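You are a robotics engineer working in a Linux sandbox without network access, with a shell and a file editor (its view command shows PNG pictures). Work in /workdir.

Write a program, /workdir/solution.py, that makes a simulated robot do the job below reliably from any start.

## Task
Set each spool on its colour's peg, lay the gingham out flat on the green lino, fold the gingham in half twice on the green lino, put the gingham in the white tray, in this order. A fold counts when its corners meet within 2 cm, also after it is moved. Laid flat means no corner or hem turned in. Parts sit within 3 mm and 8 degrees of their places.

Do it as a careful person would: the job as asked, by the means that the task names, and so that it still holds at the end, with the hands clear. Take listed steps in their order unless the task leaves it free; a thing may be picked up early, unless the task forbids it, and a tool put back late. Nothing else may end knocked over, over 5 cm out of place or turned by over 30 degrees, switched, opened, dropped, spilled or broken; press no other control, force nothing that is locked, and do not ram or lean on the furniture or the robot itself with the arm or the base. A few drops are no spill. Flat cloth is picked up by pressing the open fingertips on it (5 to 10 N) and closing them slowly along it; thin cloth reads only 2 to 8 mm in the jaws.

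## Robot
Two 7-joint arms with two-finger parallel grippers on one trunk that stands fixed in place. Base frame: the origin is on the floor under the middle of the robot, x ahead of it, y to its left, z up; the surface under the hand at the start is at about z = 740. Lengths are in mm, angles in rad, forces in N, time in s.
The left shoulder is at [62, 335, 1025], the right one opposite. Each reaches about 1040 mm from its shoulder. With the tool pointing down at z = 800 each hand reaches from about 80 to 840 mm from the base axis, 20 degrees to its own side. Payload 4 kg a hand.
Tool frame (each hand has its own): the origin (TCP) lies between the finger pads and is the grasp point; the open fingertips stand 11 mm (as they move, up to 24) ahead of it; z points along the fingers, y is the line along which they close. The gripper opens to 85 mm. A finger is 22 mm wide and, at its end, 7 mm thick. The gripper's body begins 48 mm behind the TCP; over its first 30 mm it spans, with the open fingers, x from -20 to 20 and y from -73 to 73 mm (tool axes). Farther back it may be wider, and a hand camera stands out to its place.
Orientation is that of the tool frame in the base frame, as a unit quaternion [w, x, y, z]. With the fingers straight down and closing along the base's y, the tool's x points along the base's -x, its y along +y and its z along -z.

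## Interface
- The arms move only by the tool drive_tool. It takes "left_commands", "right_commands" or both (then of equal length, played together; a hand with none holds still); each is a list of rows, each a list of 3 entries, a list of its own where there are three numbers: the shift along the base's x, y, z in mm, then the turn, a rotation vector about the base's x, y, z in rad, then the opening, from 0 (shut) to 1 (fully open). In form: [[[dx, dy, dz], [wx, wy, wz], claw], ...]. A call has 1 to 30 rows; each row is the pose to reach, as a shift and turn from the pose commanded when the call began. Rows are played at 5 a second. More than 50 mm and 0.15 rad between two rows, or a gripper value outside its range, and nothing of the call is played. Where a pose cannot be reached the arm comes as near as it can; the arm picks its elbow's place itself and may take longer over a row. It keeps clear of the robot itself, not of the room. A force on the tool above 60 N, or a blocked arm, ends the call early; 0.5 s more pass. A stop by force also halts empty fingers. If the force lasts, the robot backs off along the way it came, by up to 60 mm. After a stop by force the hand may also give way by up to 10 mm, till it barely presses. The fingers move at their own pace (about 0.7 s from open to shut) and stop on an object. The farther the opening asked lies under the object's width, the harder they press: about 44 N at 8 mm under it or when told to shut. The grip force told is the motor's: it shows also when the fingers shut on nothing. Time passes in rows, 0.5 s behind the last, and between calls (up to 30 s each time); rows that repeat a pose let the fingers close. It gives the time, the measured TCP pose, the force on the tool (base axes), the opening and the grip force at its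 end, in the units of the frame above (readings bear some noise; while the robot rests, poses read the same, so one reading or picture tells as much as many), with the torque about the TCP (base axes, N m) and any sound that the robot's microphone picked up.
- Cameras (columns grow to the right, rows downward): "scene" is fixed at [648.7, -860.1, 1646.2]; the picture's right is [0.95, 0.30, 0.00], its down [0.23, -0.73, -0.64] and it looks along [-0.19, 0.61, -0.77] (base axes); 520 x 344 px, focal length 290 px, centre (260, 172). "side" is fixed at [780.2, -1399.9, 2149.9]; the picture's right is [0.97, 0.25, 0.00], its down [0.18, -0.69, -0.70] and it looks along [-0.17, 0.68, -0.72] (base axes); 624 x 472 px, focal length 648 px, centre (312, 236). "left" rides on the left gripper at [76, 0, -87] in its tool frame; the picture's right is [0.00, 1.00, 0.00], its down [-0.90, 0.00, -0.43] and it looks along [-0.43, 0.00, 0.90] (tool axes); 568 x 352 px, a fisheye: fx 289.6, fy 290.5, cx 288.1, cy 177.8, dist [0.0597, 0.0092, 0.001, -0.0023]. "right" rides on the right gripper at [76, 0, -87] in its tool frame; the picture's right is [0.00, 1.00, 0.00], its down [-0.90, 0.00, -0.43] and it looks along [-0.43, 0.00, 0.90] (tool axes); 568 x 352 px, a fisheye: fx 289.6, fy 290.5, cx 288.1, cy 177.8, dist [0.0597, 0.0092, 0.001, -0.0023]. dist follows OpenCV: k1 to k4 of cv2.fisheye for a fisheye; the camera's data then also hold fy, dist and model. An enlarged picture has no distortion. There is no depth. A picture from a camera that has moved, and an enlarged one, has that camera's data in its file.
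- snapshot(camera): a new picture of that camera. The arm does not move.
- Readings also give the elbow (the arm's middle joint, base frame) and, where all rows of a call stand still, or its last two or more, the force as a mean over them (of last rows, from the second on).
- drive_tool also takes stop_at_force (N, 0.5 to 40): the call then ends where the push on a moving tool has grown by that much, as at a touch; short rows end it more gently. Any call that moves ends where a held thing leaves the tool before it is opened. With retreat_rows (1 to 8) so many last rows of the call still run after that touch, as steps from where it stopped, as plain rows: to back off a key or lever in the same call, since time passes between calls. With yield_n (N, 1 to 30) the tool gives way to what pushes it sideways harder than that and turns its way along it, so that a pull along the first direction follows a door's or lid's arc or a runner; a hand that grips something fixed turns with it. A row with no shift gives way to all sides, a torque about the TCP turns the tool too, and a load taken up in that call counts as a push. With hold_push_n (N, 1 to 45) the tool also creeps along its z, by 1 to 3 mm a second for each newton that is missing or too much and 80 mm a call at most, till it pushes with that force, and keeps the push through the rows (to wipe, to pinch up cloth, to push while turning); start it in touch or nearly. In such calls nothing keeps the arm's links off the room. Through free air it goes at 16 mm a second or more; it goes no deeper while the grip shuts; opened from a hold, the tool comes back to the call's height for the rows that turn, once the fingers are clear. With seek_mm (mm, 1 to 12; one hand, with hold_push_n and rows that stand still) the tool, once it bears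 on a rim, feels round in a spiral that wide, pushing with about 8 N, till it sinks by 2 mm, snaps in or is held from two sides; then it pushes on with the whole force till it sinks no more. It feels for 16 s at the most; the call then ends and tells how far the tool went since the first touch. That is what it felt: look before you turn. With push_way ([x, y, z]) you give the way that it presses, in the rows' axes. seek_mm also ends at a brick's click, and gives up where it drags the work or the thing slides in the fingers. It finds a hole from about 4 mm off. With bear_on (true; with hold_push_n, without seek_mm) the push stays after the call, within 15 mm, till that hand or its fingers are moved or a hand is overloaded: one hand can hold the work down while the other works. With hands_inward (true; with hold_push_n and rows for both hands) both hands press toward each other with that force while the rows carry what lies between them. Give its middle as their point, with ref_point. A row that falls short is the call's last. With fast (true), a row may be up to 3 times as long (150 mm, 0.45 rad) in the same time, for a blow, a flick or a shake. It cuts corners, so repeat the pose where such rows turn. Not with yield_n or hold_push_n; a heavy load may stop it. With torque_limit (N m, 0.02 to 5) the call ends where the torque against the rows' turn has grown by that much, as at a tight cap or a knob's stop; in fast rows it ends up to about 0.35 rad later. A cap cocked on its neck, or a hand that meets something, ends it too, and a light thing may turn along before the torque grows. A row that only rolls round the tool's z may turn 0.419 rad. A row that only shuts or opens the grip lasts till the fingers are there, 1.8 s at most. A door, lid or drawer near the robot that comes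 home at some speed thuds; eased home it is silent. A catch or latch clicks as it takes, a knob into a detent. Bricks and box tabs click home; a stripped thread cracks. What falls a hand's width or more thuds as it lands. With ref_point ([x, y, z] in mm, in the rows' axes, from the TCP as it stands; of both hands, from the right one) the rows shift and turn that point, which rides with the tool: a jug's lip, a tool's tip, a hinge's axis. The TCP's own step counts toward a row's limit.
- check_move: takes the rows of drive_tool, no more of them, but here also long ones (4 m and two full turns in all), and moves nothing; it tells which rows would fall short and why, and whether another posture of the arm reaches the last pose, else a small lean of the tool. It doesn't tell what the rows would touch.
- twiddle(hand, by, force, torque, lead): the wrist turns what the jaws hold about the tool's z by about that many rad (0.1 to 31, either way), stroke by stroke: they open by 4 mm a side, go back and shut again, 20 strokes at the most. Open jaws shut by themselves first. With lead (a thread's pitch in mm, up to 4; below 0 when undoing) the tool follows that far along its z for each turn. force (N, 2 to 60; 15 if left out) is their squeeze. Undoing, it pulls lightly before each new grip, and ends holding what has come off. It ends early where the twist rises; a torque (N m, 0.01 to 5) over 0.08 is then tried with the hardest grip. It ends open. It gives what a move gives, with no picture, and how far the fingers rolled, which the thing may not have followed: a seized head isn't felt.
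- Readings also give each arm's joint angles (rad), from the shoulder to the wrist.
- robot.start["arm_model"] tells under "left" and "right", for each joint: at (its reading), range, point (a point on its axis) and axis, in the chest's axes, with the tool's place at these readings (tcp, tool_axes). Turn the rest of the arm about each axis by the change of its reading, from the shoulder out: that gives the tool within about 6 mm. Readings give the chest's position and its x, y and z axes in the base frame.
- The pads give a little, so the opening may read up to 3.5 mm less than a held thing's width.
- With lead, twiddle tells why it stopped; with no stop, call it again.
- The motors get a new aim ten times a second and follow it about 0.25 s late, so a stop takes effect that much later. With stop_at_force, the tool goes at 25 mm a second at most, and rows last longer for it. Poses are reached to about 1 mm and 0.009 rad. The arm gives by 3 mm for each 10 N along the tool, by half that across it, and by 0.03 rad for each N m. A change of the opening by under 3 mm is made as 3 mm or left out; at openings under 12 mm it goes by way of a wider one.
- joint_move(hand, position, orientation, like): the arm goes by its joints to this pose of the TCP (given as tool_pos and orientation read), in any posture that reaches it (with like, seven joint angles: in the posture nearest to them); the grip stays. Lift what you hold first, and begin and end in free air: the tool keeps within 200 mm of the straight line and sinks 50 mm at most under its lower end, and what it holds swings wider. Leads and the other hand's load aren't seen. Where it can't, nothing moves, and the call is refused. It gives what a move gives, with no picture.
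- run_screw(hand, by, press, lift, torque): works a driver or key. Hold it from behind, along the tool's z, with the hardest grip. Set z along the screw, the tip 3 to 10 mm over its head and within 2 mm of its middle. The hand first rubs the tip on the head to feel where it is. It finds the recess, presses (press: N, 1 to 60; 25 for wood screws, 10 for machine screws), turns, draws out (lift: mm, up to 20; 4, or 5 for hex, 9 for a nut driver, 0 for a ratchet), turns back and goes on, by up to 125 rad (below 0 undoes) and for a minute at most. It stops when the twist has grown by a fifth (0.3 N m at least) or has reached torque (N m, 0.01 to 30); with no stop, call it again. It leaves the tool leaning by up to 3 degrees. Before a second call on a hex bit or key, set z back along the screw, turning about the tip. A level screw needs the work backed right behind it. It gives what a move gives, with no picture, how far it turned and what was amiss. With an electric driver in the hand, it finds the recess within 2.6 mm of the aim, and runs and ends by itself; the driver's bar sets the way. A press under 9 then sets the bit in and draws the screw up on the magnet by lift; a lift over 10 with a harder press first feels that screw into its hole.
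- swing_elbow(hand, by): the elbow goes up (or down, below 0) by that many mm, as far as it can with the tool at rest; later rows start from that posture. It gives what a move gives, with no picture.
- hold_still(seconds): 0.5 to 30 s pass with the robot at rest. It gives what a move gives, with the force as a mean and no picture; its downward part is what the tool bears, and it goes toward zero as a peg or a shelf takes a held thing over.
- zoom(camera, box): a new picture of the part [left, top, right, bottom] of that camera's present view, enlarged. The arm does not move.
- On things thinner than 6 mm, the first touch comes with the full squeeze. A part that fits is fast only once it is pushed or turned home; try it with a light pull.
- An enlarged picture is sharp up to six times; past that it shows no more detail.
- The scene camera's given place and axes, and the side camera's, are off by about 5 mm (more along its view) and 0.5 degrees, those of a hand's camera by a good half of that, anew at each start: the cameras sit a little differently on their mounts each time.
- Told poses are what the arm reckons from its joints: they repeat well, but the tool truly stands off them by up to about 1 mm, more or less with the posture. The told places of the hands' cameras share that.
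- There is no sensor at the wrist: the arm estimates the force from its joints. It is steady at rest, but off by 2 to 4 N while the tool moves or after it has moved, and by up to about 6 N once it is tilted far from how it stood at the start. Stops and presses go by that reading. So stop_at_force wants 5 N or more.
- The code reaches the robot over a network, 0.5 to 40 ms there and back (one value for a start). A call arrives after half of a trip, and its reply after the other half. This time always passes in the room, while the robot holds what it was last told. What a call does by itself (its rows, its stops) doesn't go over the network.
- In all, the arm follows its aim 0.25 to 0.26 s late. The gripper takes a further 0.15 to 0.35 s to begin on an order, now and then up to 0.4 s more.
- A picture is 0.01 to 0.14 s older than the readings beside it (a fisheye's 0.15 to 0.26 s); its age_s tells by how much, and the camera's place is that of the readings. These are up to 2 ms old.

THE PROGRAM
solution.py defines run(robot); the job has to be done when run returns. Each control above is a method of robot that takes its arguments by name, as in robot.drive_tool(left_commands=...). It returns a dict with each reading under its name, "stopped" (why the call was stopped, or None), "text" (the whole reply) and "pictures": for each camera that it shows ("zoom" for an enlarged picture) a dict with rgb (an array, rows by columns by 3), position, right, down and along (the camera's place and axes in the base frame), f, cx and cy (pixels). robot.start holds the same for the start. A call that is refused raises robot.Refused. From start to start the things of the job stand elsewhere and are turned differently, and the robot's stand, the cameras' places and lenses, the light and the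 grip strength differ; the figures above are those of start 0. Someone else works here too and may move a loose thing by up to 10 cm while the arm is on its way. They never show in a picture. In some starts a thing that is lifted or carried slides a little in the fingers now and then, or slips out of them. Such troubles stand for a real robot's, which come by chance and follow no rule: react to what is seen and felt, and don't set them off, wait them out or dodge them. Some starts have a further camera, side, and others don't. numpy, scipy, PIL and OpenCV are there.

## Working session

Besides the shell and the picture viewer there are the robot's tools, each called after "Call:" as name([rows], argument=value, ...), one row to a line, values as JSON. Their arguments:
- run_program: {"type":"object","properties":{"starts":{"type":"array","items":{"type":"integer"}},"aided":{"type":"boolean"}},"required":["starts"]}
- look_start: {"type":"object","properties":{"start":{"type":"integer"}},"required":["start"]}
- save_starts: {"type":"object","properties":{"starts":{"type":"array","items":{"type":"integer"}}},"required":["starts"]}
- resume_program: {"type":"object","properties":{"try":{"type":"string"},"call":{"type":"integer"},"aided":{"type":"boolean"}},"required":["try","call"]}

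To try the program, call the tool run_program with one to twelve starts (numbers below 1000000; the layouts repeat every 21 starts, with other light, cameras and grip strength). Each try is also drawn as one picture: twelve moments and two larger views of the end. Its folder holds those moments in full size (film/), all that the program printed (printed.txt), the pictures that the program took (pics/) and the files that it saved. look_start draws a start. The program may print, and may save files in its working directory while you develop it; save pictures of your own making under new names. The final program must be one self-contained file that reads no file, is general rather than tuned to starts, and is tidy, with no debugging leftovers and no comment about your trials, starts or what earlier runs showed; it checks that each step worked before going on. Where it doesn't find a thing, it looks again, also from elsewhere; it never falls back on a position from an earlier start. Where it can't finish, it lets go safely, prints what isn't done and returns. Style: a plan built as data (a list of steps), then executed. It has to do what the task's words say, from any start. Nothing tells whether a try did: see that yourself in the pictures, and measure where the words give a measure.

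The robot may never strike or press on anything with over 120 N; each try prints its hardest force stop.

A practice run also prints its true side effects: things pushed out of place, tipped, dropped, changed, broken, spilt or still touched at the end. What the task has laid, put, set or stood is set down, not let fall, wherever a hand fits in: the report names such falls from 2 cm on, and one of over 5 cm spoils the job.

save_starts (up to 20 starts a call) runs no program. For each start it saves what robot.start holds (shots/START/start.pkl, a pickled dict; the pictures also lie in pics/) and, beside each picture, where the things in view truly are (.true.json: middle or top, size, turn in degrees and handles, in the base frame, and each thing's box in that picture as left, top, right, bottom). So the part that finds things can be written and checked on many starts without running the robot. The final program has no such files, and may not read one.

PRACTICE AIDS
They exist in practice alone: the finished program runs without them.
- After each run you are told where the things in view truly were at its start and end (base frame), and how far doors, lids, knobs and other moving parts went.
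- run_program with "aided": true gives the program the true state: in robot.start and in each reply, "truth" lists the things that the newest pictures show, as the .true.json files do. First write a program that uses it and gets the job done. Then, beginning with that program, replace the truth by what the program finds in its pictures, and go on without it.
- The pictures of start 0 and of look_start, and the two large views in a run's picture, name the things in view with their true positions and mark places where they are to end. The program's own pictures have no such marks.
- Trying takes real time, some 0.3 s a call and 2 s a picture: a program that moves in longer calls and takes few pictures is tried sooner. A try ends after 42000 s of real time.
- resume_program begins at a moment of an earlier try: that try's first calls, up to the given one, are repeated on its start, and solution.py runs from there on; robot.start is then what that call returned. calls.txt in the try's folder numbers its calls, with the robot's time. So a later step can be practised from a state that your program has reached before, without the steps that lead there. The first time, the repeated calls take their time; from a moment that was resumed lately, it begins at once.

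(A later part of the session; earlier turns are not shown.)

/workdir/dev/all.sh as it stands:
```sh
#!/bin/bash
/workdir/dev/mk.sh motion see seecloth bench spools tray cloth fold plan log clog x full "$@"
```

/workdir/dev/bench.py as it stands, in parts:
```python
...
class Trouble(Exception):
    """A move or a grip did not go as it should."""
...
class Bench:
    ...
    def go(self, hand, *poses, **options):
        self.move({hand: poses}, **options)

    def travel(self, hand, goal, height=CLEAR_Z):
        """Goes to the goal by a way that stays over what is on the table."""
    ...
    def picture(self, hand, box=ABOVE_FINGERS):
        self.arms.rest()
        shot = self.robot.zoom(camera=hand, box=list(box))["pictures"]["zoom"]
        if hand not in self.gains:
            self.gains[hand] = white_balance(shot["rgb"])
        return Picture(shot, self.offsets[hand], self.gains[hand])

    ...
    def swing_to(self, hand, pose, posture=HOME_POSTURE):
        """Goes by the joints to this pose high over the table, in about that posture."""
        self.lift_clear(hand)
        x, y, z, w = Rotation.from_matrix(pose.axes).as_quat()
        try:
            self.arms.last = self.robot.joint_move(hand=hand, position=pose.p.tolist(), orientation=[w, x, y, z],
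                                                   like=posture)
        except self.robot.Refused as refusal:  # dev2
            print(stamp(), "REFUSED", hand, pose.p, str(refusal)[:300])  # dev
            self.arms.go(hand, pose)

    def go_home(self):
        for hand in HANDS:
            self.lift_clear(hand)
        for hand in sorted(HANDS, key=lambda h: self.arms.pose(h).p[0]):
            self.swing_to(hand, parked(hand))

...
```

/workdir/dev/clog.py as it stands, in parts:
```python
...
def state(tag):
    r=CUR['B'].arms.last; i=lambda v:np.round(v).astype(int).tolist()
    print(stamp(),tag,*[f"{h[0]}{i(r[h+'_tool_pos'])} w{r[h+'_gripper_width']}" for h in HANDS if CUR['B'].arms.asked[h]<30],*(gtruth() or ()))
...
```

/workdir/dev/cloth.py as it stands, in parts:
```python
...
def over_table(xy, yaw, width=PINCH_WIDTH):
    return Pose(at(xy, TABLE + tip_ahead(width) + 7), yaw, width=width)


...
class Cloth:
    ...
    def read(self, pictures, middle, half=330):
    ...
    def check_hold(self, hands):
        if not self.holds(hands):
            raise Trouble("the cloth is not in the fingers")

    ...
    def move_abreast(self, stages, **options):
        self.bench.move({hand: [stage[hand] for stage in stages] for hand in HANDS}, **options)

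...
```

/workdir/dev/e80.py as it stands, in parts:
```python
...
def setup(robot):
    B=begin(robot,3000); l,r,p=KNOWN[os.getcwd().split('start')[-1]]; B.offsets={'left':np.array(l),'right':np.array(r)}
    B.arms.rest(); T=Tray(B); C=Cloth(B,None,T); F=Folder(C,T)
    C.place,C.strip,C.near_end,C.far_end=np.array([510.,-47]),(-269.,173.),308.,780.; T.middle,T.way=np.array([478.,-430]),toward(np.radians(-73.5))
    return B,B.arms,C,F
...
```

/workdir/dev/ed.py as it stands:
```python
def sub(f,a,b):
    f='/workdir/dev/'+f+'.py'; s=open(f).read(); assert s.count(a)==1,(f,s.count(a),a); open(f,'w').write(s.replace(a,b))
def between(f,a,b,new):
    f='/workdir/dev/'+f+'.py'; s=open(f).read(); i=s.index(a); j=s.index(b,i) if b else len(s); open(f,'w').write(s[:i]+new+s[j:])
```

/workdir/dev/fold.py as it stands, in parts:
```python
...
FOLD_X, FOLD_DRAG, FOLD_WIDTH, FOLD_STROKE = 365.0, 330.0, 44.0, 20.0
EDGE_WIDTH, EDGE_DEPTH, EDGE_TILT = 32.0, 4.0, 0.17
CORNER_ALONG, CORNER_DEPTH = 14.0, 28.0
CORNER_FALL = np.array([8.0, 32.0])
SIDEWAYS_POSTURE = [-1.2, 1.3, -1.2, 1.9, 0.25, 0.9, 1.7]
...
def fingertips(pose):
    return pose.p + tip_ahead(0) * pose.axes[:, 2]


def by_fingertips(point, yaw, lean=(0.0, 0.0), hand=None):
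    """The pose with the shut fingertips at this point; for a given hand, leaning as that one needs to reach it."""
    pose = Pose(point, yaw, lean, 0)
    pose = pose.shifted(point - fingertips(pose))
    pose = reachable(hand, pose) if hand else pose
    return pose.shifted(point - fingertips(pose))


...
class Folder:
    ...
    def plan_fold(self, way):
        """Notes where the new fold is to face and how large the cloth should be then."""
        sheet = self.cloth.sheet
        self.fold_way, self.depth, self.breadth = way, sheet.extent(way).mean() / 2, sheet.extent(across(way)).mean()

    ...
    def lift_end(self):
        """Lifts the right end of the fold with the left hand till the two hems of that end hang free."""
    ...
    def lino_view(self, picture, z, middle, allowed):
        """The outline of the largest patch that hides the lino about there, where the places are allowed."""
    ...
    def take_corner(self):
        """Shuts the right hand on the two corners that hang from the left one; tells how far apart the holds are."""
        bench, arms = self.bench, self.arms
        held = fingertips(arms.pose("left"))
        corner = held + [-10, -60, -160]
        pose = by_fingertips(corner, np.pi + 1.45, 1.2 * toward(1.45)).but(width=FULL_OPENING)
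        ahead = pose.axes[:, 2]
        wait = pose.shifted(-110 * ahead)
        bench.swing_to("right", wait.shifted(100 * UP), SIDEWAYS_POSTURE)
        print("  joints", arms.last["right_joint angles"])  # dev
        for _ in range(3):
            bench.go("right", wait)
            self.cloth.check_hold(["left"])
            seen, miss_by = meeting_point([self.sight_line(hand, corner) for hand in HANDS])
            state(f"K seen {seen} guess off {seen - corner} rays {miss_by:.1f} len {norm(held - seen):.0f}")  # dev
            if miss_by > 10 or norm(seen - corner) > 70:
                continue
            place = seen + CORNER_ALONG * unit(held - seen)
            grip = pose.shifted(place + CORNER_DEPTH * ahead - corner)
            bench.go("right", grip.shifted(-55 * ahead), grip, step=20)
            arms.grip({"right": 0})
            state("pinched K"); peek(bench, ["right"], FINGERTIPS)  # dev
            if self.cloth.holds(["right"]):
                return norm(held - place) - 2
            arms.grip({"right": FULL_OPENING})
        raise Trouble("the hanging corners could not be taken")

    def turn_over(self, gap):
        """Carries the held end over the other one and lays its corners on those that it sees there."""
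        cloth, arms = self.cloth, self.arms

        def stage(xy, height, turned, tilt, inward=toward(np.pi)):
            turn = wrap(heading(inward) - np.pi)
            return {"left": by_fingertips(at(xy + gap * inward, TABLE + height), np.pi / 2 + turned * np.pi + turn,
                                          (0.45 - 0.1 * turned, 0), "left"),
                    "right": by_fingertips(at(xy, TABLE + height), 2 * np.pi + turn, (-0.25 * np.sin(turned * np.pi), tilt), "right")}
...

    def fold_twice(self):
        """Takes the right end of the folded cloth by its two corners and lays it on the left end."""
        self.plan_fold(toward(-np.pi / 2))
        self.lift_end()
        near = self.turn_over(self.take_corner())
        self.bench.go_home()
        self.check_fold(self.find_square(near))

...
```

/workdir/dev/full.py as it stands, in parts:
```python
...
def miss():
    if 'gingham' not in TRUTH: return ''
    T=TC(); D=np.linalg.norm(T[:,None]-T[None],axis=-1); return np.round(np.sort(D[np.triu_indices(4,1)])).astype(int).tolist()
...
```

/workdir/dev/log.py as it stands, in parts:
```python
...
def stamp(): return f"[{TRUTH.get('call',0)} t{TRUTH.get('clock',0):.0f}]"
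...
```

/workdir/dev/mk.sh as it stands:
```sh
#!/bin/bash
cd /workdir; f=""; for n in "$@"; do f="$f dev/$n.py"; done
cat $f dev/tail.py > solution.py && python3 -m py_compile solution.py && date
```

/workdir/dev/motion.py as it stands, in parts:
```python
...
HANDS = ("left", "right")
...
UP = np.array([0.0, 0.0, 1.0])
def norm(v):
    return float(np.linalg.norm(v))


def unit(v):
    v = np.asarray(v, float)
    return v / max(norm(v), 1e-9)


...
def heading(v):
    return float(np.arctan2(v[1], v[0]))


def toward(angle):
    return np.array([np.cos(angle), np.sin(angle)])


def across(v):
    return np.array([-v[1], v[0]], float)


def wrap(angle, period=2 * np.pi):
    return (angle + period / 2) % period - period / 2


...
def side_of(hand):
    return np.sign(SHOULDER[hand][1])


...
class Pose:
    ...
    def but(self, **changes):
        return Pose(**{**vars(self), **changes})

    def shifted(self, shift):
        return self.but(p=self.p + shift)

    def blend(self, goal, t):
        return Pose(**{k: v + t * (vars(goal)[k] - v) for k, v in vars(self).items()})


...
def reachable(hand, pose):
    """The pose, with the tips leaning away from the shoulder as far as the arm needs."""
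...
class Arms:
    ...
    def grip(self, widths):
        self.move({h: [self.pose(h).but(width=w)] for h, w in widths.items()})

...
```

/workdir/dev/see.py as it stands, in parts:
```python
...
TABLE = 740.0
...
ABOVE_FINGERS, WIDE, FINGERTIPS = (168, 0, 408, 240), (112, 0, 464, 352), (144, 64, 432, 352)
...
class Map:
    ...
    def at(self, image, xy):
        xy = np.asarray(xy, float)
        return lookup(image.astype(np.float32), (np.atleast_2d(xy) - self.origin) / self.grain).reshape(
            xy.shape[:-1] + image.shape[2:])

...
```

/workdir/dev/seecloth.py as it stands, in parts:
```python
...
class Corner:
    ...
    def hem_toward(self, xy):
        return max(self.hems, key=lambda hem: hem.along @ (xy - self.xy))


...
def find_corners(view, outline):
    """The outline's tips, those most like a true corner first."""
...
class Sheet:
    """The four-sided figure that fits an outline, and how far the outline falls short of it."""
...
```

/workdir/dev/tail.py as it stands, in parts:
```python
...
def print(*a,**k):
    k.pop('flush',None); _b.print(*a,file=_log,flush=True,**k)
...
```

```bash
cd /workdir; python3 - <<'E'
exec(open('dev/ed.py').read())
between('fold','    def turn_over(self, gap):','    def fold_twice(self):','''    def lower_corner(self, start):
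        """Where the corners that stay on the lino are seen, and the way of their hem from there."""
        view, outline = self.lino_view(self.bench.picture("right", WIDE), TABLE + 4, start + [-20, 230],
                                       lambda xy: xy[..., 1] > start[1] + 165)
        corner = max(find_corners(view, outline), key=lambda corner: corner.xy.sum(), default=None)
        inward = corner and corner.hem_toward(corner.xy - [100, 0]).along
        state(f"K+ seen {corner.xy} q {corner.quality:.2f} from start {corner.xy - start} inward {np.degrees(wrap(heading(inward) - np.pi)):.1f}")  # dev
        if not corner or norm(corner.xy - start - [-10, 235]) > 60 or inward[0] > -0.9:
            raise Trouble("the lower corners are out of place")
        return corner.xy, inward

    def turn_over(self, gap):
        """Carries the held end over the other one and lays its corners on those that it sees there."""
        cloth, arms = self.cloth, self.arms

        def stage(xy, height, turned, tilt, inward=toward(np.pi), landed=0.0):
            turn = wrap(heading(inward) - np.pi)
            span = (gap - landed * HEM_SLACK) * inward - landed * FOLD_LEAD * across(inward)
            return {"left": by_fingertips(at(xy + span, TABLE + height), np.pi / 2 + turned * np.pi + turn,
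                                          (0.45 - 0.1 * turned, 0), "left"),
                    "right": by_fingertips(at(xy, TABLE + height), 2 * np.pi + turn, (-0.25 * np.sin(turned * np.pi), tilt), "right")}

        now = {hand: arms.pose(hand) for hand in HANDS}
        start = np.array([FOLD_X + 15 + gap, fingertips(now["left"])[1]])
        level, spans, stages = stage(start, 170, 0.1, 0.5), [norm(fingertips(now["right"]) - fingertips(now["left"])), gap], []
        for t in (0.25, 0.5, 0.75, 1):
            left, right = (now[hand].blend(level[hand], t) for hand in HANDS)
            span = fingertips(right) - fingertips(left)
            stages.append({"left": left, "right": right.shifted(np.interp(t, [0, 1], spans) * unit(span) - span)})
        cloth.move_abreast(stages + [stage(start - [0, 30], 145, 0.1, 0.5)], step=25)
        state("hem level")  # dev
        cloth.check_hold(HANDS)
        way_over = ((20, 135, 0.35, 0.2), (90, 135, 0.55, 0.0), (145, 95, 0.8, -0.2))
        cloth.move_abreast([stage(start + [0, ahead], *rest) for ahead, *rest in way_over], step=20)
        cloth.check_hold(HANDS)
        corner, inward = self.lower_corner(start)
        self.fold_way = back = across(inward)
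        end = corner + CORNER_FALL @ [inward, back] + HEM_SLACK * inward
        cloth.move_abreast([stage(end + short * back, height, 1, -0.2, inward, landed)
                            for short, height, landed in ((30, 48, 0.7), (8, 22, 1), (0, 13, 1))], step=15)
        state(f"laid {miss()} {fingertips(arms.pose('right'))}")  # dev
        self.brush_down("left", inward)
        arms.go("right", arms.pose("right").shifted(at(-HEM_SLACK * inward, 0)))
        self.brush_down("right", -back)
        return corner + self.breadth / 2 * inward + self.depth / 2 * back

    def brush_down(self, hand, way):
        """Opens the hand and tips over, that way, the edge that stood between its fingers."""
        self.arms.grip({hand: 24})
        self.arms.go(hand, *[self.arms.pose(hand).shifted(at(out * way, rise)) for out, rise in ((30, -1), (36, 20), (36, 60))], step=12)

''')
sub('fold','CORNER_FALL = np.array([8.0, 32.0])','CORNER_FALL, HEM_SLACK, FOLD_LEAD = np.array([12.0, 34.0]), 10.0, 13.0')
sub('fold','return norm(held - place) - 2','return norm(held - place) - 4')
E
cat dev/ed.py; sed -n 1,7p dev/e80.py > dev/e84.py; cat >> dev/e84.py <<'E'
def run(robot):
    B,A,C,F=setup(robot)
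    C.check_hold=lambda h:None; C.holds=lambda h:True
    def tf(hand,place,way,yaw):
        pose=over_table(place+(22*EDGE_TILT-EDGE_DEPTH)*way,yaw,EDGE_WIDTH).but(lean=-EDGE_TILT*way)
        B.travel(hand,reachable(hand,pose.shifted(50*UP)).but(width=0)); return True
    F.take_fold=tf
    for y,room,dK,turn in ((-156,40,(-10,-20,0),.15),(48,40,(20,10,-10),-.1),(26,60,(10,-14,3),.15)):
        try:
            B.go_home(); print('Y',y)
            C.strip=(y-178-room,y+178+room)
            C.sheet=Sheet(np.array([[x+dx*t,y+dy0+dy*t] for x,dy0,dx,dy in ((346,-178,190,0),(536,-178,0,356),(536,178,-190,0),(346,178,0,-356)) for t in np.linspace(0,1,90,endpoint=False)]))
            F.sight_line=lambda hand,g:(g+dK+np.array([100.*side_of(hand),0,100]),unit(np.array([-100.*side_of(hand),0,-100])))
            F.lower_corner=lambda start:(start+[-18,232],toward(np.pi+turn))
            F.plan_fold(toward(-np.pi/2)); F.lift_end(); print(A.last['left_joint angles'])
            _s=globals()['state']
            def st(t): print(stamp(),t[:30],A.last['left_joint angles'],A.last['right_joint angles'])
            globals()['state']=st
            F.turn_over(F.take_corner()); st('end'); globals()['state']=_s
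        except Trouble as t: print('TROUBLE',t)
E
dev/all.sh e84
```

```text
def sub(f,a,b):
    f='/workdir/dev/'+f+'.py'; s=open(f).read(); assert s.count(a)==1,(f,s.count(a),a); open(f,'w').write(s.replace(a,b))
def between(f,a,b,new):
    f='/workdir/dev/'+f+'.py'; s=open(f).read(); i=s.index(a); j=s.index(b,i) if b else len(s); open(f,'w').write(s[:i]+new+s[j:])
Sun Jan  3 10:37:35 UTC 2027
```

Call:
resume_program(try="034_start8", call=110, aided=true)

```text
start 8: the program ran to its end; ended at 402 s after 58 calls; force stops 0; side effects: none; picture: runs/212_start8/film.png
truly, at the start (base frame, mm): red linen spool middle [493.0, 207.0, 769.0], turned -90.0 degrees; green linen spool middle [641.0, 231.0, 769.0], turned -14.0 degrees; blue linen spool middle [373.0, 207.0, 769.0], turned -90.0 degrees; yellow linen spool middle [433.0, 207.0, 769.0], turned -90.0 degrees; black linen spool middle [553.0, 207.0, 769.0], turned -90.0 degrees; gingham middle [778.0, 235.0, 759.0], its own corners [[781.0, 200.0, 742.0], [794.0, 108.0, 756.0], [798.0, 100.0, 763.0], [672.0, 289.0, 741.0]], 27% lying open; green lino top [590.0, -85.0, 740.0], turned -90.0 degrees; fabric tray top [476.0, -430.0, 744.0], turned -73.0 degrees; thread stand middle [493.0, 295.0, 772.0], turned -90.0 degrees; thread board middle [493.0, 255.0, 744.0], turned -90.0 degrees; white tray middle [476.0, -430.0, 755.0], turned -73.0 degrees; yellow painting t-shirt middle [766.0, -410.0, 775.0], its own corners (two of the hem, then the upper outer ends) [[847.0, -415.0, 742.0], [771.0, -433.0, 741.0], [750.0, -312.0, 741.0], [827.0, -483.0, 743.0]], the middle of its top edge [674.0, -357.0, 742.0], 17% lying open
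truly, at the end (base frame, mm): red linen spool middle [492.0, 211.0, 769.0], turned -90.0 degrees; green linen spool middle [672.0, 236.0, 754.0], turned -90.0 degrees; blue linen spool middle [373.0, 207.0, 769.0], turned -90.0 degrees; yellow linen spool middle [433.0, 207.0, 769.0], turned -90.0 degrees; black linen spool middle [553.0, 207.0, 769.0], turned -90.0 degrees; gingham middle [516.0, -48.0, 742.0], its own corners [[333.0, 134.0, 741.0], [330.0, -222.0, 743.0], [699.0, -229.0, 741.0], [699.0, 125.0, 746.0]], 98% lying open; green lino top [590.0, -85.0, 740.0], turned -90.0 degrees; fabric tray top [476.0, -430.0, 744.0], turned -73.0 degrees; thread board middle [493.0, 255.0, 744.0], turned -90.0 degrees; thread stand middle [493.0, 295.0, 772.0], turned -90.0 degrees
```

```bash
cd /workdir; cut -c1-700 runs/212_start8/log.txt | tail -n 50
```

```text
Y -156
[0.66, 0.887, -0.745, 0.908, 0.438, 1.213, 0.375]
  joints [-1.555, 1.309, -1.302, 1.62, 0.073, 1.37, 1.787]
[7 t268] K seen [ 399.9 -344.5  801.3]  [0.656, 0.883, -0.745, 0.913, 0.436, 1.208, 0.374] [-1.531, 1.466, -1.18, 1.613, 0.194, 1.29, 1.892]
[9 t272] pinched K [0.656, 0.885, -0.745, 0.913, 0.436, 1.208, 0.374] [-1.435, 1.522, -1.127, 1.878, 0.236, 0.915, 1.847]
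[11 t277] hem level [1.159, 0.991, -0.37, 0.852, 0.763, 1.309, -0.295] [-0.855, 1.199, -1.489, 1.468, 0.723, 1.326, 2.62]
[13 t283] laid [354, 356, 366, 369, 507, [1.487, 0.789, 0.508, 1.864, -0.094, 0.41, -2.78] [0.143, 1.154, -1.03, 1.41, 1.073, 1.358, 1.96]
[18 t291] end [1.689, 0.689, 0.691, 1.864, -0.187, 0.572, -2.726] [0.223, 1.101, -1.065, 1.253, 1.0, 1.492, 2.021]
[21 t295] REFUSED left [ 400.  480. 1070.] it found no way there; nothing moved
Y 48
[0.454, 0.452, -0.318, 1.553, -0.122, 0.949, 0.906]
  joints [-1.367, 1.278, -1.384, 2.121, 0.058, 0.705, 1.613]
[27 t320] K seen [ 431.2 -109.7  791.9]  [0.454, 0.452, -0.318, 1.555, -0.122, 0.949, 0.906] [-1.325, 1.468, -1.182, 2.105, 0.209, 0.621, 1.728]
[29 t324] pinched K [0.454, 0.452, -0.318, 1.555, -0.122, 0.949, 0.906] [-0.918, 1.58, -1.108, 2.135, 0.243, 0.169, 1.658]
[31 t328] hem level [1.229, 0.532, 0.089, 1.73, 0.525, 0.77, -0.265] [-0.459, 1.07, -1.314, 1.511, 0.634, 1.04, 2.361]
[33 t336] laid [354, 356, 366, 369, 507, [0.531, 0.588, -0.278, 2.527, -1.072, -0.445, -1.131] [0.679, 1.306, -0.824, 0.67, 0.881, 1.548, 1.869]
[35 t338]   NOT OK {'left': (array([305., 172., 836.]), 4.61, array([0.3, 0. ]), array([338., 169., 775.]), 4.61, [0.337, 0.651, -0.56, 2.527, -1.21, -0.611, -1.004])} None ['left hand out of reach, approached as far as the arm can: row 1 (row 1: joint 4 at its end (1 is at the shoulder); short by 8.0 mm and 0.0 rad)']
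[38 t343] end [0.337, 0.653, -0.559, 2.527, -1.204, -0.611, -1.009] [0.888, 1.407, -0.766, 0.058, 0.881, 1.848, 2.136]
[40 t346]   NOT OK {'right': (array([ 510.,  179., 1000.]), 6.0, array([0.1, 0.1]), array([510., 179., 848.]), 6.18, [0.899, 1.403, -0.759, 0.019, 0.883, 1.874, 2.155])} None ['right hand out of reach, approached as far as the arm can: row 1 (row 1: joint 4 at its end (1 is at the shoulder); short by 34.0 mm and 0.0 rad)']
[42 t358]   NOT OK {'right': (array([ 510.,  178., 1000.]), 6.0, array([0.1, 0.1]), array([508., 177., 870.]), 6.18, [0.89, 1.361, -0.759, 0.052, 0.874, 1.887, 2.145])} None ['right hand out of reach, approached as far as the arm can: row 1 (row 1: joint 4 at its end (1 is at the shoulder); short by 23.0 mm and 0.0 rad)']
Y 26
[0.204, 0.668, -0.944, 1.443, 0.408, 1.018, 0.445]
  joints [-1.435, 1.283, -1.367, 2.035, 0.052, 0.855, 1.662]
[47 t379] K seen [ 421.4 -176.   805.5]  [0.202, 0.667, -0.944, 1.445, 0.41, 1.014, 0.445] [-1.395, 1.459, -1.183, 2.023, 0.199, 0.768, 1.77]
[49 t383] pinched K [0.202, 0.667, -0.944, 1.445, 0.41, 1.016, 0.445] [-1.096, 1.536, -1.126, 2.124, 0.23, 0.361, 1.703]
[51 t388] hem level [0.895, 0.668, -0.494, 1.574, 0.876, 1.021, -0.524] [-0.567, 1.1, -1.377, 1.553, 0.672, 1.077, 2.381]
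[53 t394] laid [354, 356, 366, 369, 507, [1.281, 0.628, 0.482, 2.332, -0.332, 0.021, -2.297] [0.552, 1.251, -0.883, 0.894, 0.935, 1.484, 2.051]
[58 t402] end [1.655, 0.485, 0.826, 2.342, -0.312, 0.253, -2.349] [0.67, 1.243, -0.867, 0.616, 0.897, 1.658, 2.164]
```

```bash
cd /workdir; cat dev/plan.py dev/seecloth.py; cat dev/e43.py
```

```text
# ---------------------------------------------------------------- the plan

Step = collections.namedtuple("Step", "name act let_go steps_back")
MOST_SETBACKS = 8


def make_plan(bench):
    spools, tray = Spools(bench), Tray(bench)
    cloth = Cloth(bench, spools, tray)
    folder = Folder(cloth, tray)
    return [
        Step("look the table over", bench.get_ready, bench.go_home, 0),
        Step("set each spool on its peg", spools.set_all, spools.recover, 0),
        Step("make room on the lino", cloth.make_room, cloth.let_go, 0),
        Step("lay the gingham out flat", cloth.lay_flat, cloth.let_go, 0),
        Step("fold the gingham in half", folder.fold_once, cloth.let_go, 1),
        Step("fold it in half again", folder.fold_twice, cloth.let_go, 2),
        Step("put the gingham in the tray", folder.put_away, cloth.let_go, 3),
        Step("see that the spools are still on their pegs", spools.set_all, spools.recover, 0),
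        Step("take the hands clear", bench.go_home, bench.go_home, 0),
    ]


def run(robot):
    plan, done, setbacks = make_plan(Bench(robot)), 0, 0
    plan = dev_plan(robot, plan)  # dev
    while done < len(plan):
        step = plan[done]
        try:
            print(stamp(), "==", step.name)  # dev
            step.act()
            done += 1
        except Exception as trouble:
            print(_tb.format_exc()[-500:]) if not isinstance(trouble, Trouble) else 0  # dev
            print(f"could not {step.name}: {trouble}")
            with contextlib.suppress(Trouble, robot.Refused):
                step.let_go()
            done, setbacks = done - step.steps_back, setbacks + 1
            if setbacks > MOST_SETBACKS:
                print("not done:", "; ".join(left.name for left in plan[done:]))
                return
    print("the job is done")


# ---------------------------------------------------------------- finding the cloth

SIDE, CHECK = 360.0, 21.7
FROM_SIDE, FROM_HEM = 45.0, 10.0


class Hem:
    """A place at the cloth's edge, the way the edge runs there and the way into the cloth."""

    def __init__(self, xy, along, inward):
        self.xy, self.along, self.inward = xy, along, inward


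class Corner:
    """A tip of an outline, the edges a little way from it, and how much it looks like a flat true corner (0 to 1)."""

    def __init__(self, xy, hems, quality):
        self.xy, self.hems, self.quality = xy, hems, quality

    def hem_toward(self, xy):
        return max(self.hems, key=lambda hem: hem.along @ (xy - self.xy))


def evenly(outline):
    """The outline as smooth points a millimetre apart, counterclockwise."""
    closed = np.vstack([outline, outline[:1]])
    closed[:-1] = np.mean([np.roll(outline, k, 0) for k in range(-2, 3)], 0)
    closed[-1] = closed[0]
    run = np.concatenate([[0], np.cumsum(np.linalg.norm(np.diff(closed, axis=0), axis=1))])
    points = np.column_stack([np.interp(np.arange(0, run[-1]), run, closed[:, i]) for i in (0, 1)])
    return points if cv2.contourArea(points.astype(np.float32), oriented=True) > 0 else points[::-1]


def fit_edge(points):
    """The middle of the points, the way they run and how far they stray from that line."""
    middle = points.mean(0)
    _, spread, axes = np.linalg.svd(points - middle, full_matrices=False)
    return middle, axes[0] * np.sign(axes[0] @ (points[-1] - points[0])), spread[1] / np.sqrt(len(points))


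def crossing(a, e, b, f):
    """Where the line through a along e meets the line through b along f."""
    return a + e * np.linalg.lstsq(np.column_stack([e, -f]), b - a, rcond=None)[0][0]


def tint_at(view, places):
    tint = view.at(np.log(view.rgb[..., 0] / view.rgb[..., 2]), places)
    return tint - tint.mean()


def checks_along(view, xy, edges):
    """The share of the pattern at a corner that is made up of stripes along its two edges."""
    places = lattice(*[np.arange(3, 44)] * 2)
    tint = tint_at(view, xy + places @ np.array(edges))
    powers = [max(abs(np.mean(tint * np.exp(2j * np.pi * places[:, i] / (CHECK * k)))) ** 2 for k in (0.89, 0.945, 1))
              for i in (0, 1)]
    return 4 * np.sqrt(powers[0] * powers[1]) / max(tint.var(), 1e-4)


def stripes(view, xy, way, inward, depth):
    """The stripes that run inward from this place, as a wave along that way: 1j if one begins there, -1j if one ends."""
    places = lattice(np.linspace(-CHECK, CHECK, 44, endpoint=False), np.arange(4, depth))
    return np.mean(tint_at(view, xy + places @ np.array([way, inward])) * np.exp(2j * np.pi * places[:, 0] / CHECK))


def find_corners(view, outline):
    """The outline's tips, those most like a true corner first."""
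    points = evenly(outline)
    ahead, behind = (np.roll(points, k, 0) - points for k in (-22, 22))
    angle = np.arctan2(ahead[:, 0] * behind[:, 1] - ahead[:, 1] * behind[:, 0], np.sum(ahead * behind, 1)) % (2 * np.pi)
    sharpest = np.min([np.roll(angle, k) for k in range(-22, 23)], 0)
    corners = []
    for i in np.flatnonzero((angle <= sharpest) & (angle < 2.4)):
        def edges(first, last):
            return [fit_edge(points[(i + s * np.arange(first, last)) % len(points)]) for s in (1, -1)]

        (a, e, stray_e), (b, f, stray_f) = edges(7, 44)
        meet = crossing(a, e, b, f)
        blunt = np.linalg.norm(points - meet, axis=1).min()
        xy = meet if blunt < 7 else points[i]
        shape = np.exp(-(e @ f / 0.45) ** 2 - (max(stray_e, stray_f) / 2.5) ** 2 - (max(blunt - 2.5, 0) / 5) ** 2)
        beside = lattice([-9], np.arange(-9, 30, 3))
        free = view.at(view.seen & (view.warmth < 0.11), xy + np.vstack([beside, beside[:, ::-1]]) @ np.array([e, f]))
        hems = [Hem(middle + way * (FROM_SIDE - (middle - xy) @ way), way, s * across(way))
                for s, (middle, way, _) in zip((1, -1), edges(20, 75))]
        corners.append(Corner(xy, hems, shape * free.mean() ** 2 * checks_along(view, xy, (e, f))))
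    return sorted(corners, key=lambda corner: -corner.quality)


class Sheet:
    """The four-sided figure that fits an outline, and how far the outline falls short of it."""

    def __init__(self, outline):
        points = evenly(outline)
        corners = cv2.boxPoints(cv2.minAreaRect(points.astype(np.float32))).astype(float)
        corners = np.array(sorted(corners, key=lambda corner: heading(corner - points.mean(0))))
        for band in (40, 15, 8):
            lines = []
            for a, b in zip(corners, np.roll(corners, -1, 0)):
                along, inside = (points - a) @ (b - a) / norm(b - a) ** 2, (points - a) @ across(unit(b - a))
                near = (abs(along - 0.5) < 0.42) & (abs(inside) < band)
                lines.append(fit_edge(points[near])[:2] if near.sum() > 30 else (a, unit(b - a)))
            corners = np.array([crossing(*lines[i - 1], *lines[i]) for i in range(4)])
        self.corners, self.middle, self.area = corners, corners.mean(0), area(outline)
        self.sides = np.linalg.norm(np.roll(corners, -1, 0) - corners, axis=1)
        rims = [np.linspace(corners[i - 1], corners[i], 80) for i in range(4)]
        self.flaw = -min(cv2.pointPolygonTest(points.astype(np.float32), tuple(p), True) for p in np.vstack(rims))

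    def is_flat(self):
        return self.sides.min() > SIDE - 12 and self.flaw < 8 and 0.995 < self.area / SIDE ** 2 < 1.1

    def edge_middles(self, way):
        """The middles of the four edges, counterclockwise from the one that lies that way."""
        middles = (self.corners + np.roll(self.corners, -1, 0)) / 2
        return np.roll(middles, -np.argmax(middles @ way), 0)

    def extent(self, way):
        """The lengths of the two sides that run most nearly that way."""
        first = np.argmax((np.roll(self.corners, -1, 0) - self.corners) @ way / self.sides)
        return self.sides[[first, first - 2]]
SKIP=(); LIM=1400
def P0(t): return [(0,44,t),(0,33,t),(0,24,t),(0,14,.6*t),(0,5,0)]
def P1(t): return [(35,44,t),(25,28,t),(22,16,t),(15,10,.5*t),(0,6,0)]
VARS=[dict(w=31,s=30.5,path=P1(.3)),dict(w=38,s=30.5,path=P1(.3)),dict(w=35,s=30.5,path=P0(.4))]
V={}; VN=[int(os.getcwd().split('start')[-1])]
def vary():
    VN[0]+=1; V.update(VARS[VN[0]%len(VARS)]); print('  var',VN[0]%len(VARS))
```

```bash
cd /workdir; python3 - <<'E'
exec(open('dev/ed.py').read())
sub('fold','start = np.array([FOLD_X + 15 + gap, fingertips(now["left"])[1]])','start = np.array([FOLD_X + 15 + gap, min(fingertips(now["left"])[1], -120)])')
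between('bench','''        try:
            self.arms.last = self.robot.joint_move''','    def go_home','''        for _ in range(2):
            with contextlib.suppress(self.robot.Refused):
                self.arms.last = self.robot.joint_move(hand=hand, position=pose.p.tolist(), orientation=[w, x, y, z], like=posture)
                return
            print(stamp(), "REFUSED", hand, pose.p)  # dev
            self.arms.go(hand, pose)

''')
E
grep -n "dev2" dev/bench.py; grep -n "vary\|V\[" dev/cloth.py | head; echo 'SKIP=(); LIM=1400' > dev/e43.py; sed -i 's/for y,room,dK,turn in .*/for y,room,dK,turn in ((48,40,(20,10,-10),-.1),(-156,40,(20,10,-10),-.1)):/' dev/e84.py; dev/all.sh e84
```

```text
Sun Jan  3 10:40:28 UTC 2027
```

Call:
resume_program(try="034_start8", call=110, aided=true)

```text
start 8: the program ran to its end; ended at 344 s after 37 calls; force stops 0; side effects: none; picture: runs/213_start8/film.png
truly, at the start (base frame, mm): red linen spool middle [493.0, 207.0, 769.0], turned -90.0 degrees; green linen spool middle [641.0, 231.0, 769.0], turned -14.0 degrees; blue linen spool middle [373.0, 207.0, 769.0], turned -90.0 degrees; yellow linen spool middle [433.0, 207.0, 769.0], turned -90.0 degrees; black linen spool middle [553.0, 207.0, 769.0], turned -90.0 degrees; gingham middle [778.0, 235.0, 759.0], its own corners [[781.0, 200.0, 742.0], [794.0, 108.0, 756.0], [798.0, 100.0, 763.0], [672.0, 289.0, 741.0]], 27% lying open; green lino top [590.0, -85.0, 740.0], turned -90.0 degrees; fabric tray top [476.0, -430.0, 744.0], turned -73.0 degrees; thread stand middle [493.0, 295.0, 772.0], turned -90.0 degrees; thread board middle [493.0, 255.0, 744.0], turned -90.0 degrees; white tray middle [476.0, -430.0, 755.0], turned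 -73.0 degrees; yellow painting t-shirt middle [766.0, -410.0, 775.0], its own corners (two of the hem, then the upper outer ends) [[847.0, -415.0, 742.0], [771.0, -433.0, 741.0], [750.0, -312.0, 741.0], [827.0, -483.0, 743.0]], the middle of its top edge [674.0, -357.0, 742.0], 17% lying open
truly, at the end (base frame, mm): red linen spool middle [493.0, 207.0, 769.0], turned -90.0 degrees; green linen spool middle [672.0, 236.0, 754.0], turned -90.0 degrees; blue linen spool middle [373.0, 207.0, 769.0], turned -90.0 degrees; yellow linen spool middle [433.0, 207.0, 769.0], turned -90.0 degrees; black linen spool middle [553.0, 207.0, 769.0], turned -90.0 degrees; gingham middle [516.0, -48.0, 742.0], its own corners [[333.0, 134.0, 741.0], [330.0, -222.0, 743.0], [699.0, -229.0, 741.0], [699.0, 125.0, 746.0]], 98% lying open; green lino top [590.0, -85.0, 740.0], turned -90.0 degrees; fabric tray top [476.0, -430.0, 744.0], turned -73.0 degrees; thread board middle [493.0, 255.0, 744.0], turned -90.0 degrees; thread stand middle [493.0, 295.0, 772.0], turned -90.0 degrees; white tray middle [476.0, -430.0, 755.0], turned -73.0 degrees
```

```bash
cd /workdir; cut -c1-500 runs/213_start8/log.txt | tail -n 30; dev/all.sh e82
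```

```text
Y 48
[0.077, 0.614, -0.981, 1.548, 0.37, 0.979, 0.501]
  joints [-1.365, 1.265, -1.377, 2.119, 0.038, 0.709, 1.625]
[7 t266] K seen [ 431.3 -109.4  793. ]  [0.075, 0.614, -0.981, 1.548, 0.37, 0.977, 0.501] [-1.321, 1.464, -1.176, 2.108, 0.195, 0.613, 1.749]
[9 t271] pinched K [0.075, 0.614, -0.981, 1.548, 0.37, 0.977, 0.501] [-0.915, 1.573, -1.108, 2.14, 0.223, 0.161, 1.676]
[11 t276] hem level [0.923, 0.7, -0.492, 1.511, 0.878, 1.051, -0.511] [-0.593, 1.098, -1.368, 1.534, 0.651, 1.105, 2.424]
[13 t282] laid [354, 356, 366, 369, 507, [1.29, 0.623, 0.522, 2.409, 0.456, -0.056, -2.812] [0.525, 1.22, -0.855, 0.974, 0.906, 1.438, 1.782]
[18 t290] end [1.504, 0.396, 0.653, 2.436, 0.211, 0.169, -2.59] [0.63, 1.215, -0.843, 0.691, 0.864, 1.62, 1.906]
Y -156
[0.644, 0.911, -0.822, 0.894, 0.511, 1.243, 0.339]
  joints [-1.559, 1.307, -1.304, 1.623, 0.073, 1.37, 1.789]
[26 t320] K seen [ 429.9 -314.1  791.6]  [0.642, 0.908, -0.822, 0.897, 0.513, 1.239, 0.339] [-1.527, 1.468, -1.18, 1.609, 0.19, 1.293, 1.89]
[28 t324] pinched K [0.642, 0.909, -0.822, 0.897, 0.511, 1.239, 0.339] [-1.342, 1.539, -1.126, 1.873, 0.232, 0.822, 1.824]
[30 t329] hem level [1.136, 0.997, -0.44, 0.866, 0.833, 1.318, -0.328] [-0.864, 1.192, -1.482, 1.482, 0.714, 1.314, 2.623]
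[32 t336] laid [354, 356, 366, 369, 507, [1.389, 0.712, 0.386, 2.009, 0.197, 0.307, -2.761] [0.168, 1.124, -0.99, 1.44, 1.037, 1.316, 1.693]
[37 t344] end [1.588, 0.571, 0.546, 2.035, 0.063, 0.456, -2.658] [0.237, 1.08, -1.025, 1.26, 0.969, 1.463, 1.777]
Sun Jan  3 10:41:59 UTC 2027
```

Call:
resume_program(try="034_start8", call=110, aided=true)

```text
start 8: the program ran to its end; ended at 430 s after 110 calls; force stops 0; side effects: none; picture: runs/214_start8/film.png
truly, at the start (base frame, mm): red linen spool middle [493.0, 207.0, 769.0], turned -90.0 degrees; green linen spool middle [641.0, 231.0, 769.0], turned -14.0 degrees; blue linen spool middle [373.0, 207.0, 769.0], turned -90.0 degrees; yellow linen spool middle [433.0, 207.0, 769.0], turned -90.0 degrees; black linen spool middle [553.0, 207.0, 769.0], turned -90.0 degrees; gingham middle [778.0, 235.0, 759.0], its own corners [[781.0, 200.0, 742.0], [794.0, 108.0, 756.0], [798.0, 100.0, 763.0], [672.0, 289.0, 741.0]], 27% lying open; green lino top [590.0, -85.0, 740.0], turned -90.0 degrees; fabric tray top [476.0, -430.0, 744.0], turned -73.0 degrees; thread stand middle [493.0, 295.0, 772.0], turned -90.0 degrees; thread board middle [493.0, 255.0, 744.0], turned -90.0 degrees; white tray middle [476.0, -430.0, 755.0], turned -73.0 degrees; yellow painting t-shirt middle [766.0, -410.0, 775.0], its own corners (two of the hem, then the upper outer ends) [[847.0, -415.0, 742.0], [771.0, -433.0, 741.0], [750.0, -312.0, 741.0], [827.0, -483.0, 743.0]], the middle of its top edge [674.0, -357.0, 742.0], 17% lying open
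truly, at the end (base frame, mm): red linen spool middle [493.0, 207.0, 769.0], turned -90.0 degrees; green linen spool middle [672.0, 236.0, 754.0], turned -90.0 degrees; blue linen spool middle [373.0, 207.0, 769.0], turned -90.0 degrees; yellow linen spool middle [433.0, 207.0, 769.0], turned -90.0 degrees; black linen spool middle [553.0, 207.0, 769.0], turned -90.0 degrees; gingham middle [473.0, -427.0, 748.0], its own corners [[529.0, -324.0, 745.0], [537.0, -325.0, 754.0], [519.0, -299.0, 745.0], [533.0, -326.0, 747.0]], 28% lying open; green lino top [590.0, -85.0, 740.0], turned -90.0 degrees; fabric tray top [476.0, -430.0, 744.0], turned -73.0 degrees; white tray middle [476.0, -430.0, 755.0], turned -73.0 degrees; thread stand middle [493.0, 295.0, 772.0], turned -90.0 degrees; thread board middle [493.0, 255.0, 744.0], turned -90.0 degrees; wing nut middle [627.0, -620.0, 751.0], turned -10.0 degrees; black collar middle [595.0, -665.0, 746.0], turned -90.0 degrees; yellow painting t-shirt middle [766.0, -410.0, 775.0], its own corners (two of the hem, then the upper outer ends) [[847.0, -415.0, 742.0], [771.0, -433.0, 741.0], [750.0, -312.0, 741.0], [827.0, -483.0, 743.0]], the middle of its top edge [674.0, -357.0, 742.0], 17% lying open; wing nut middle [692.0, -620.0, 751.0], turned 7.0 degrees
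```

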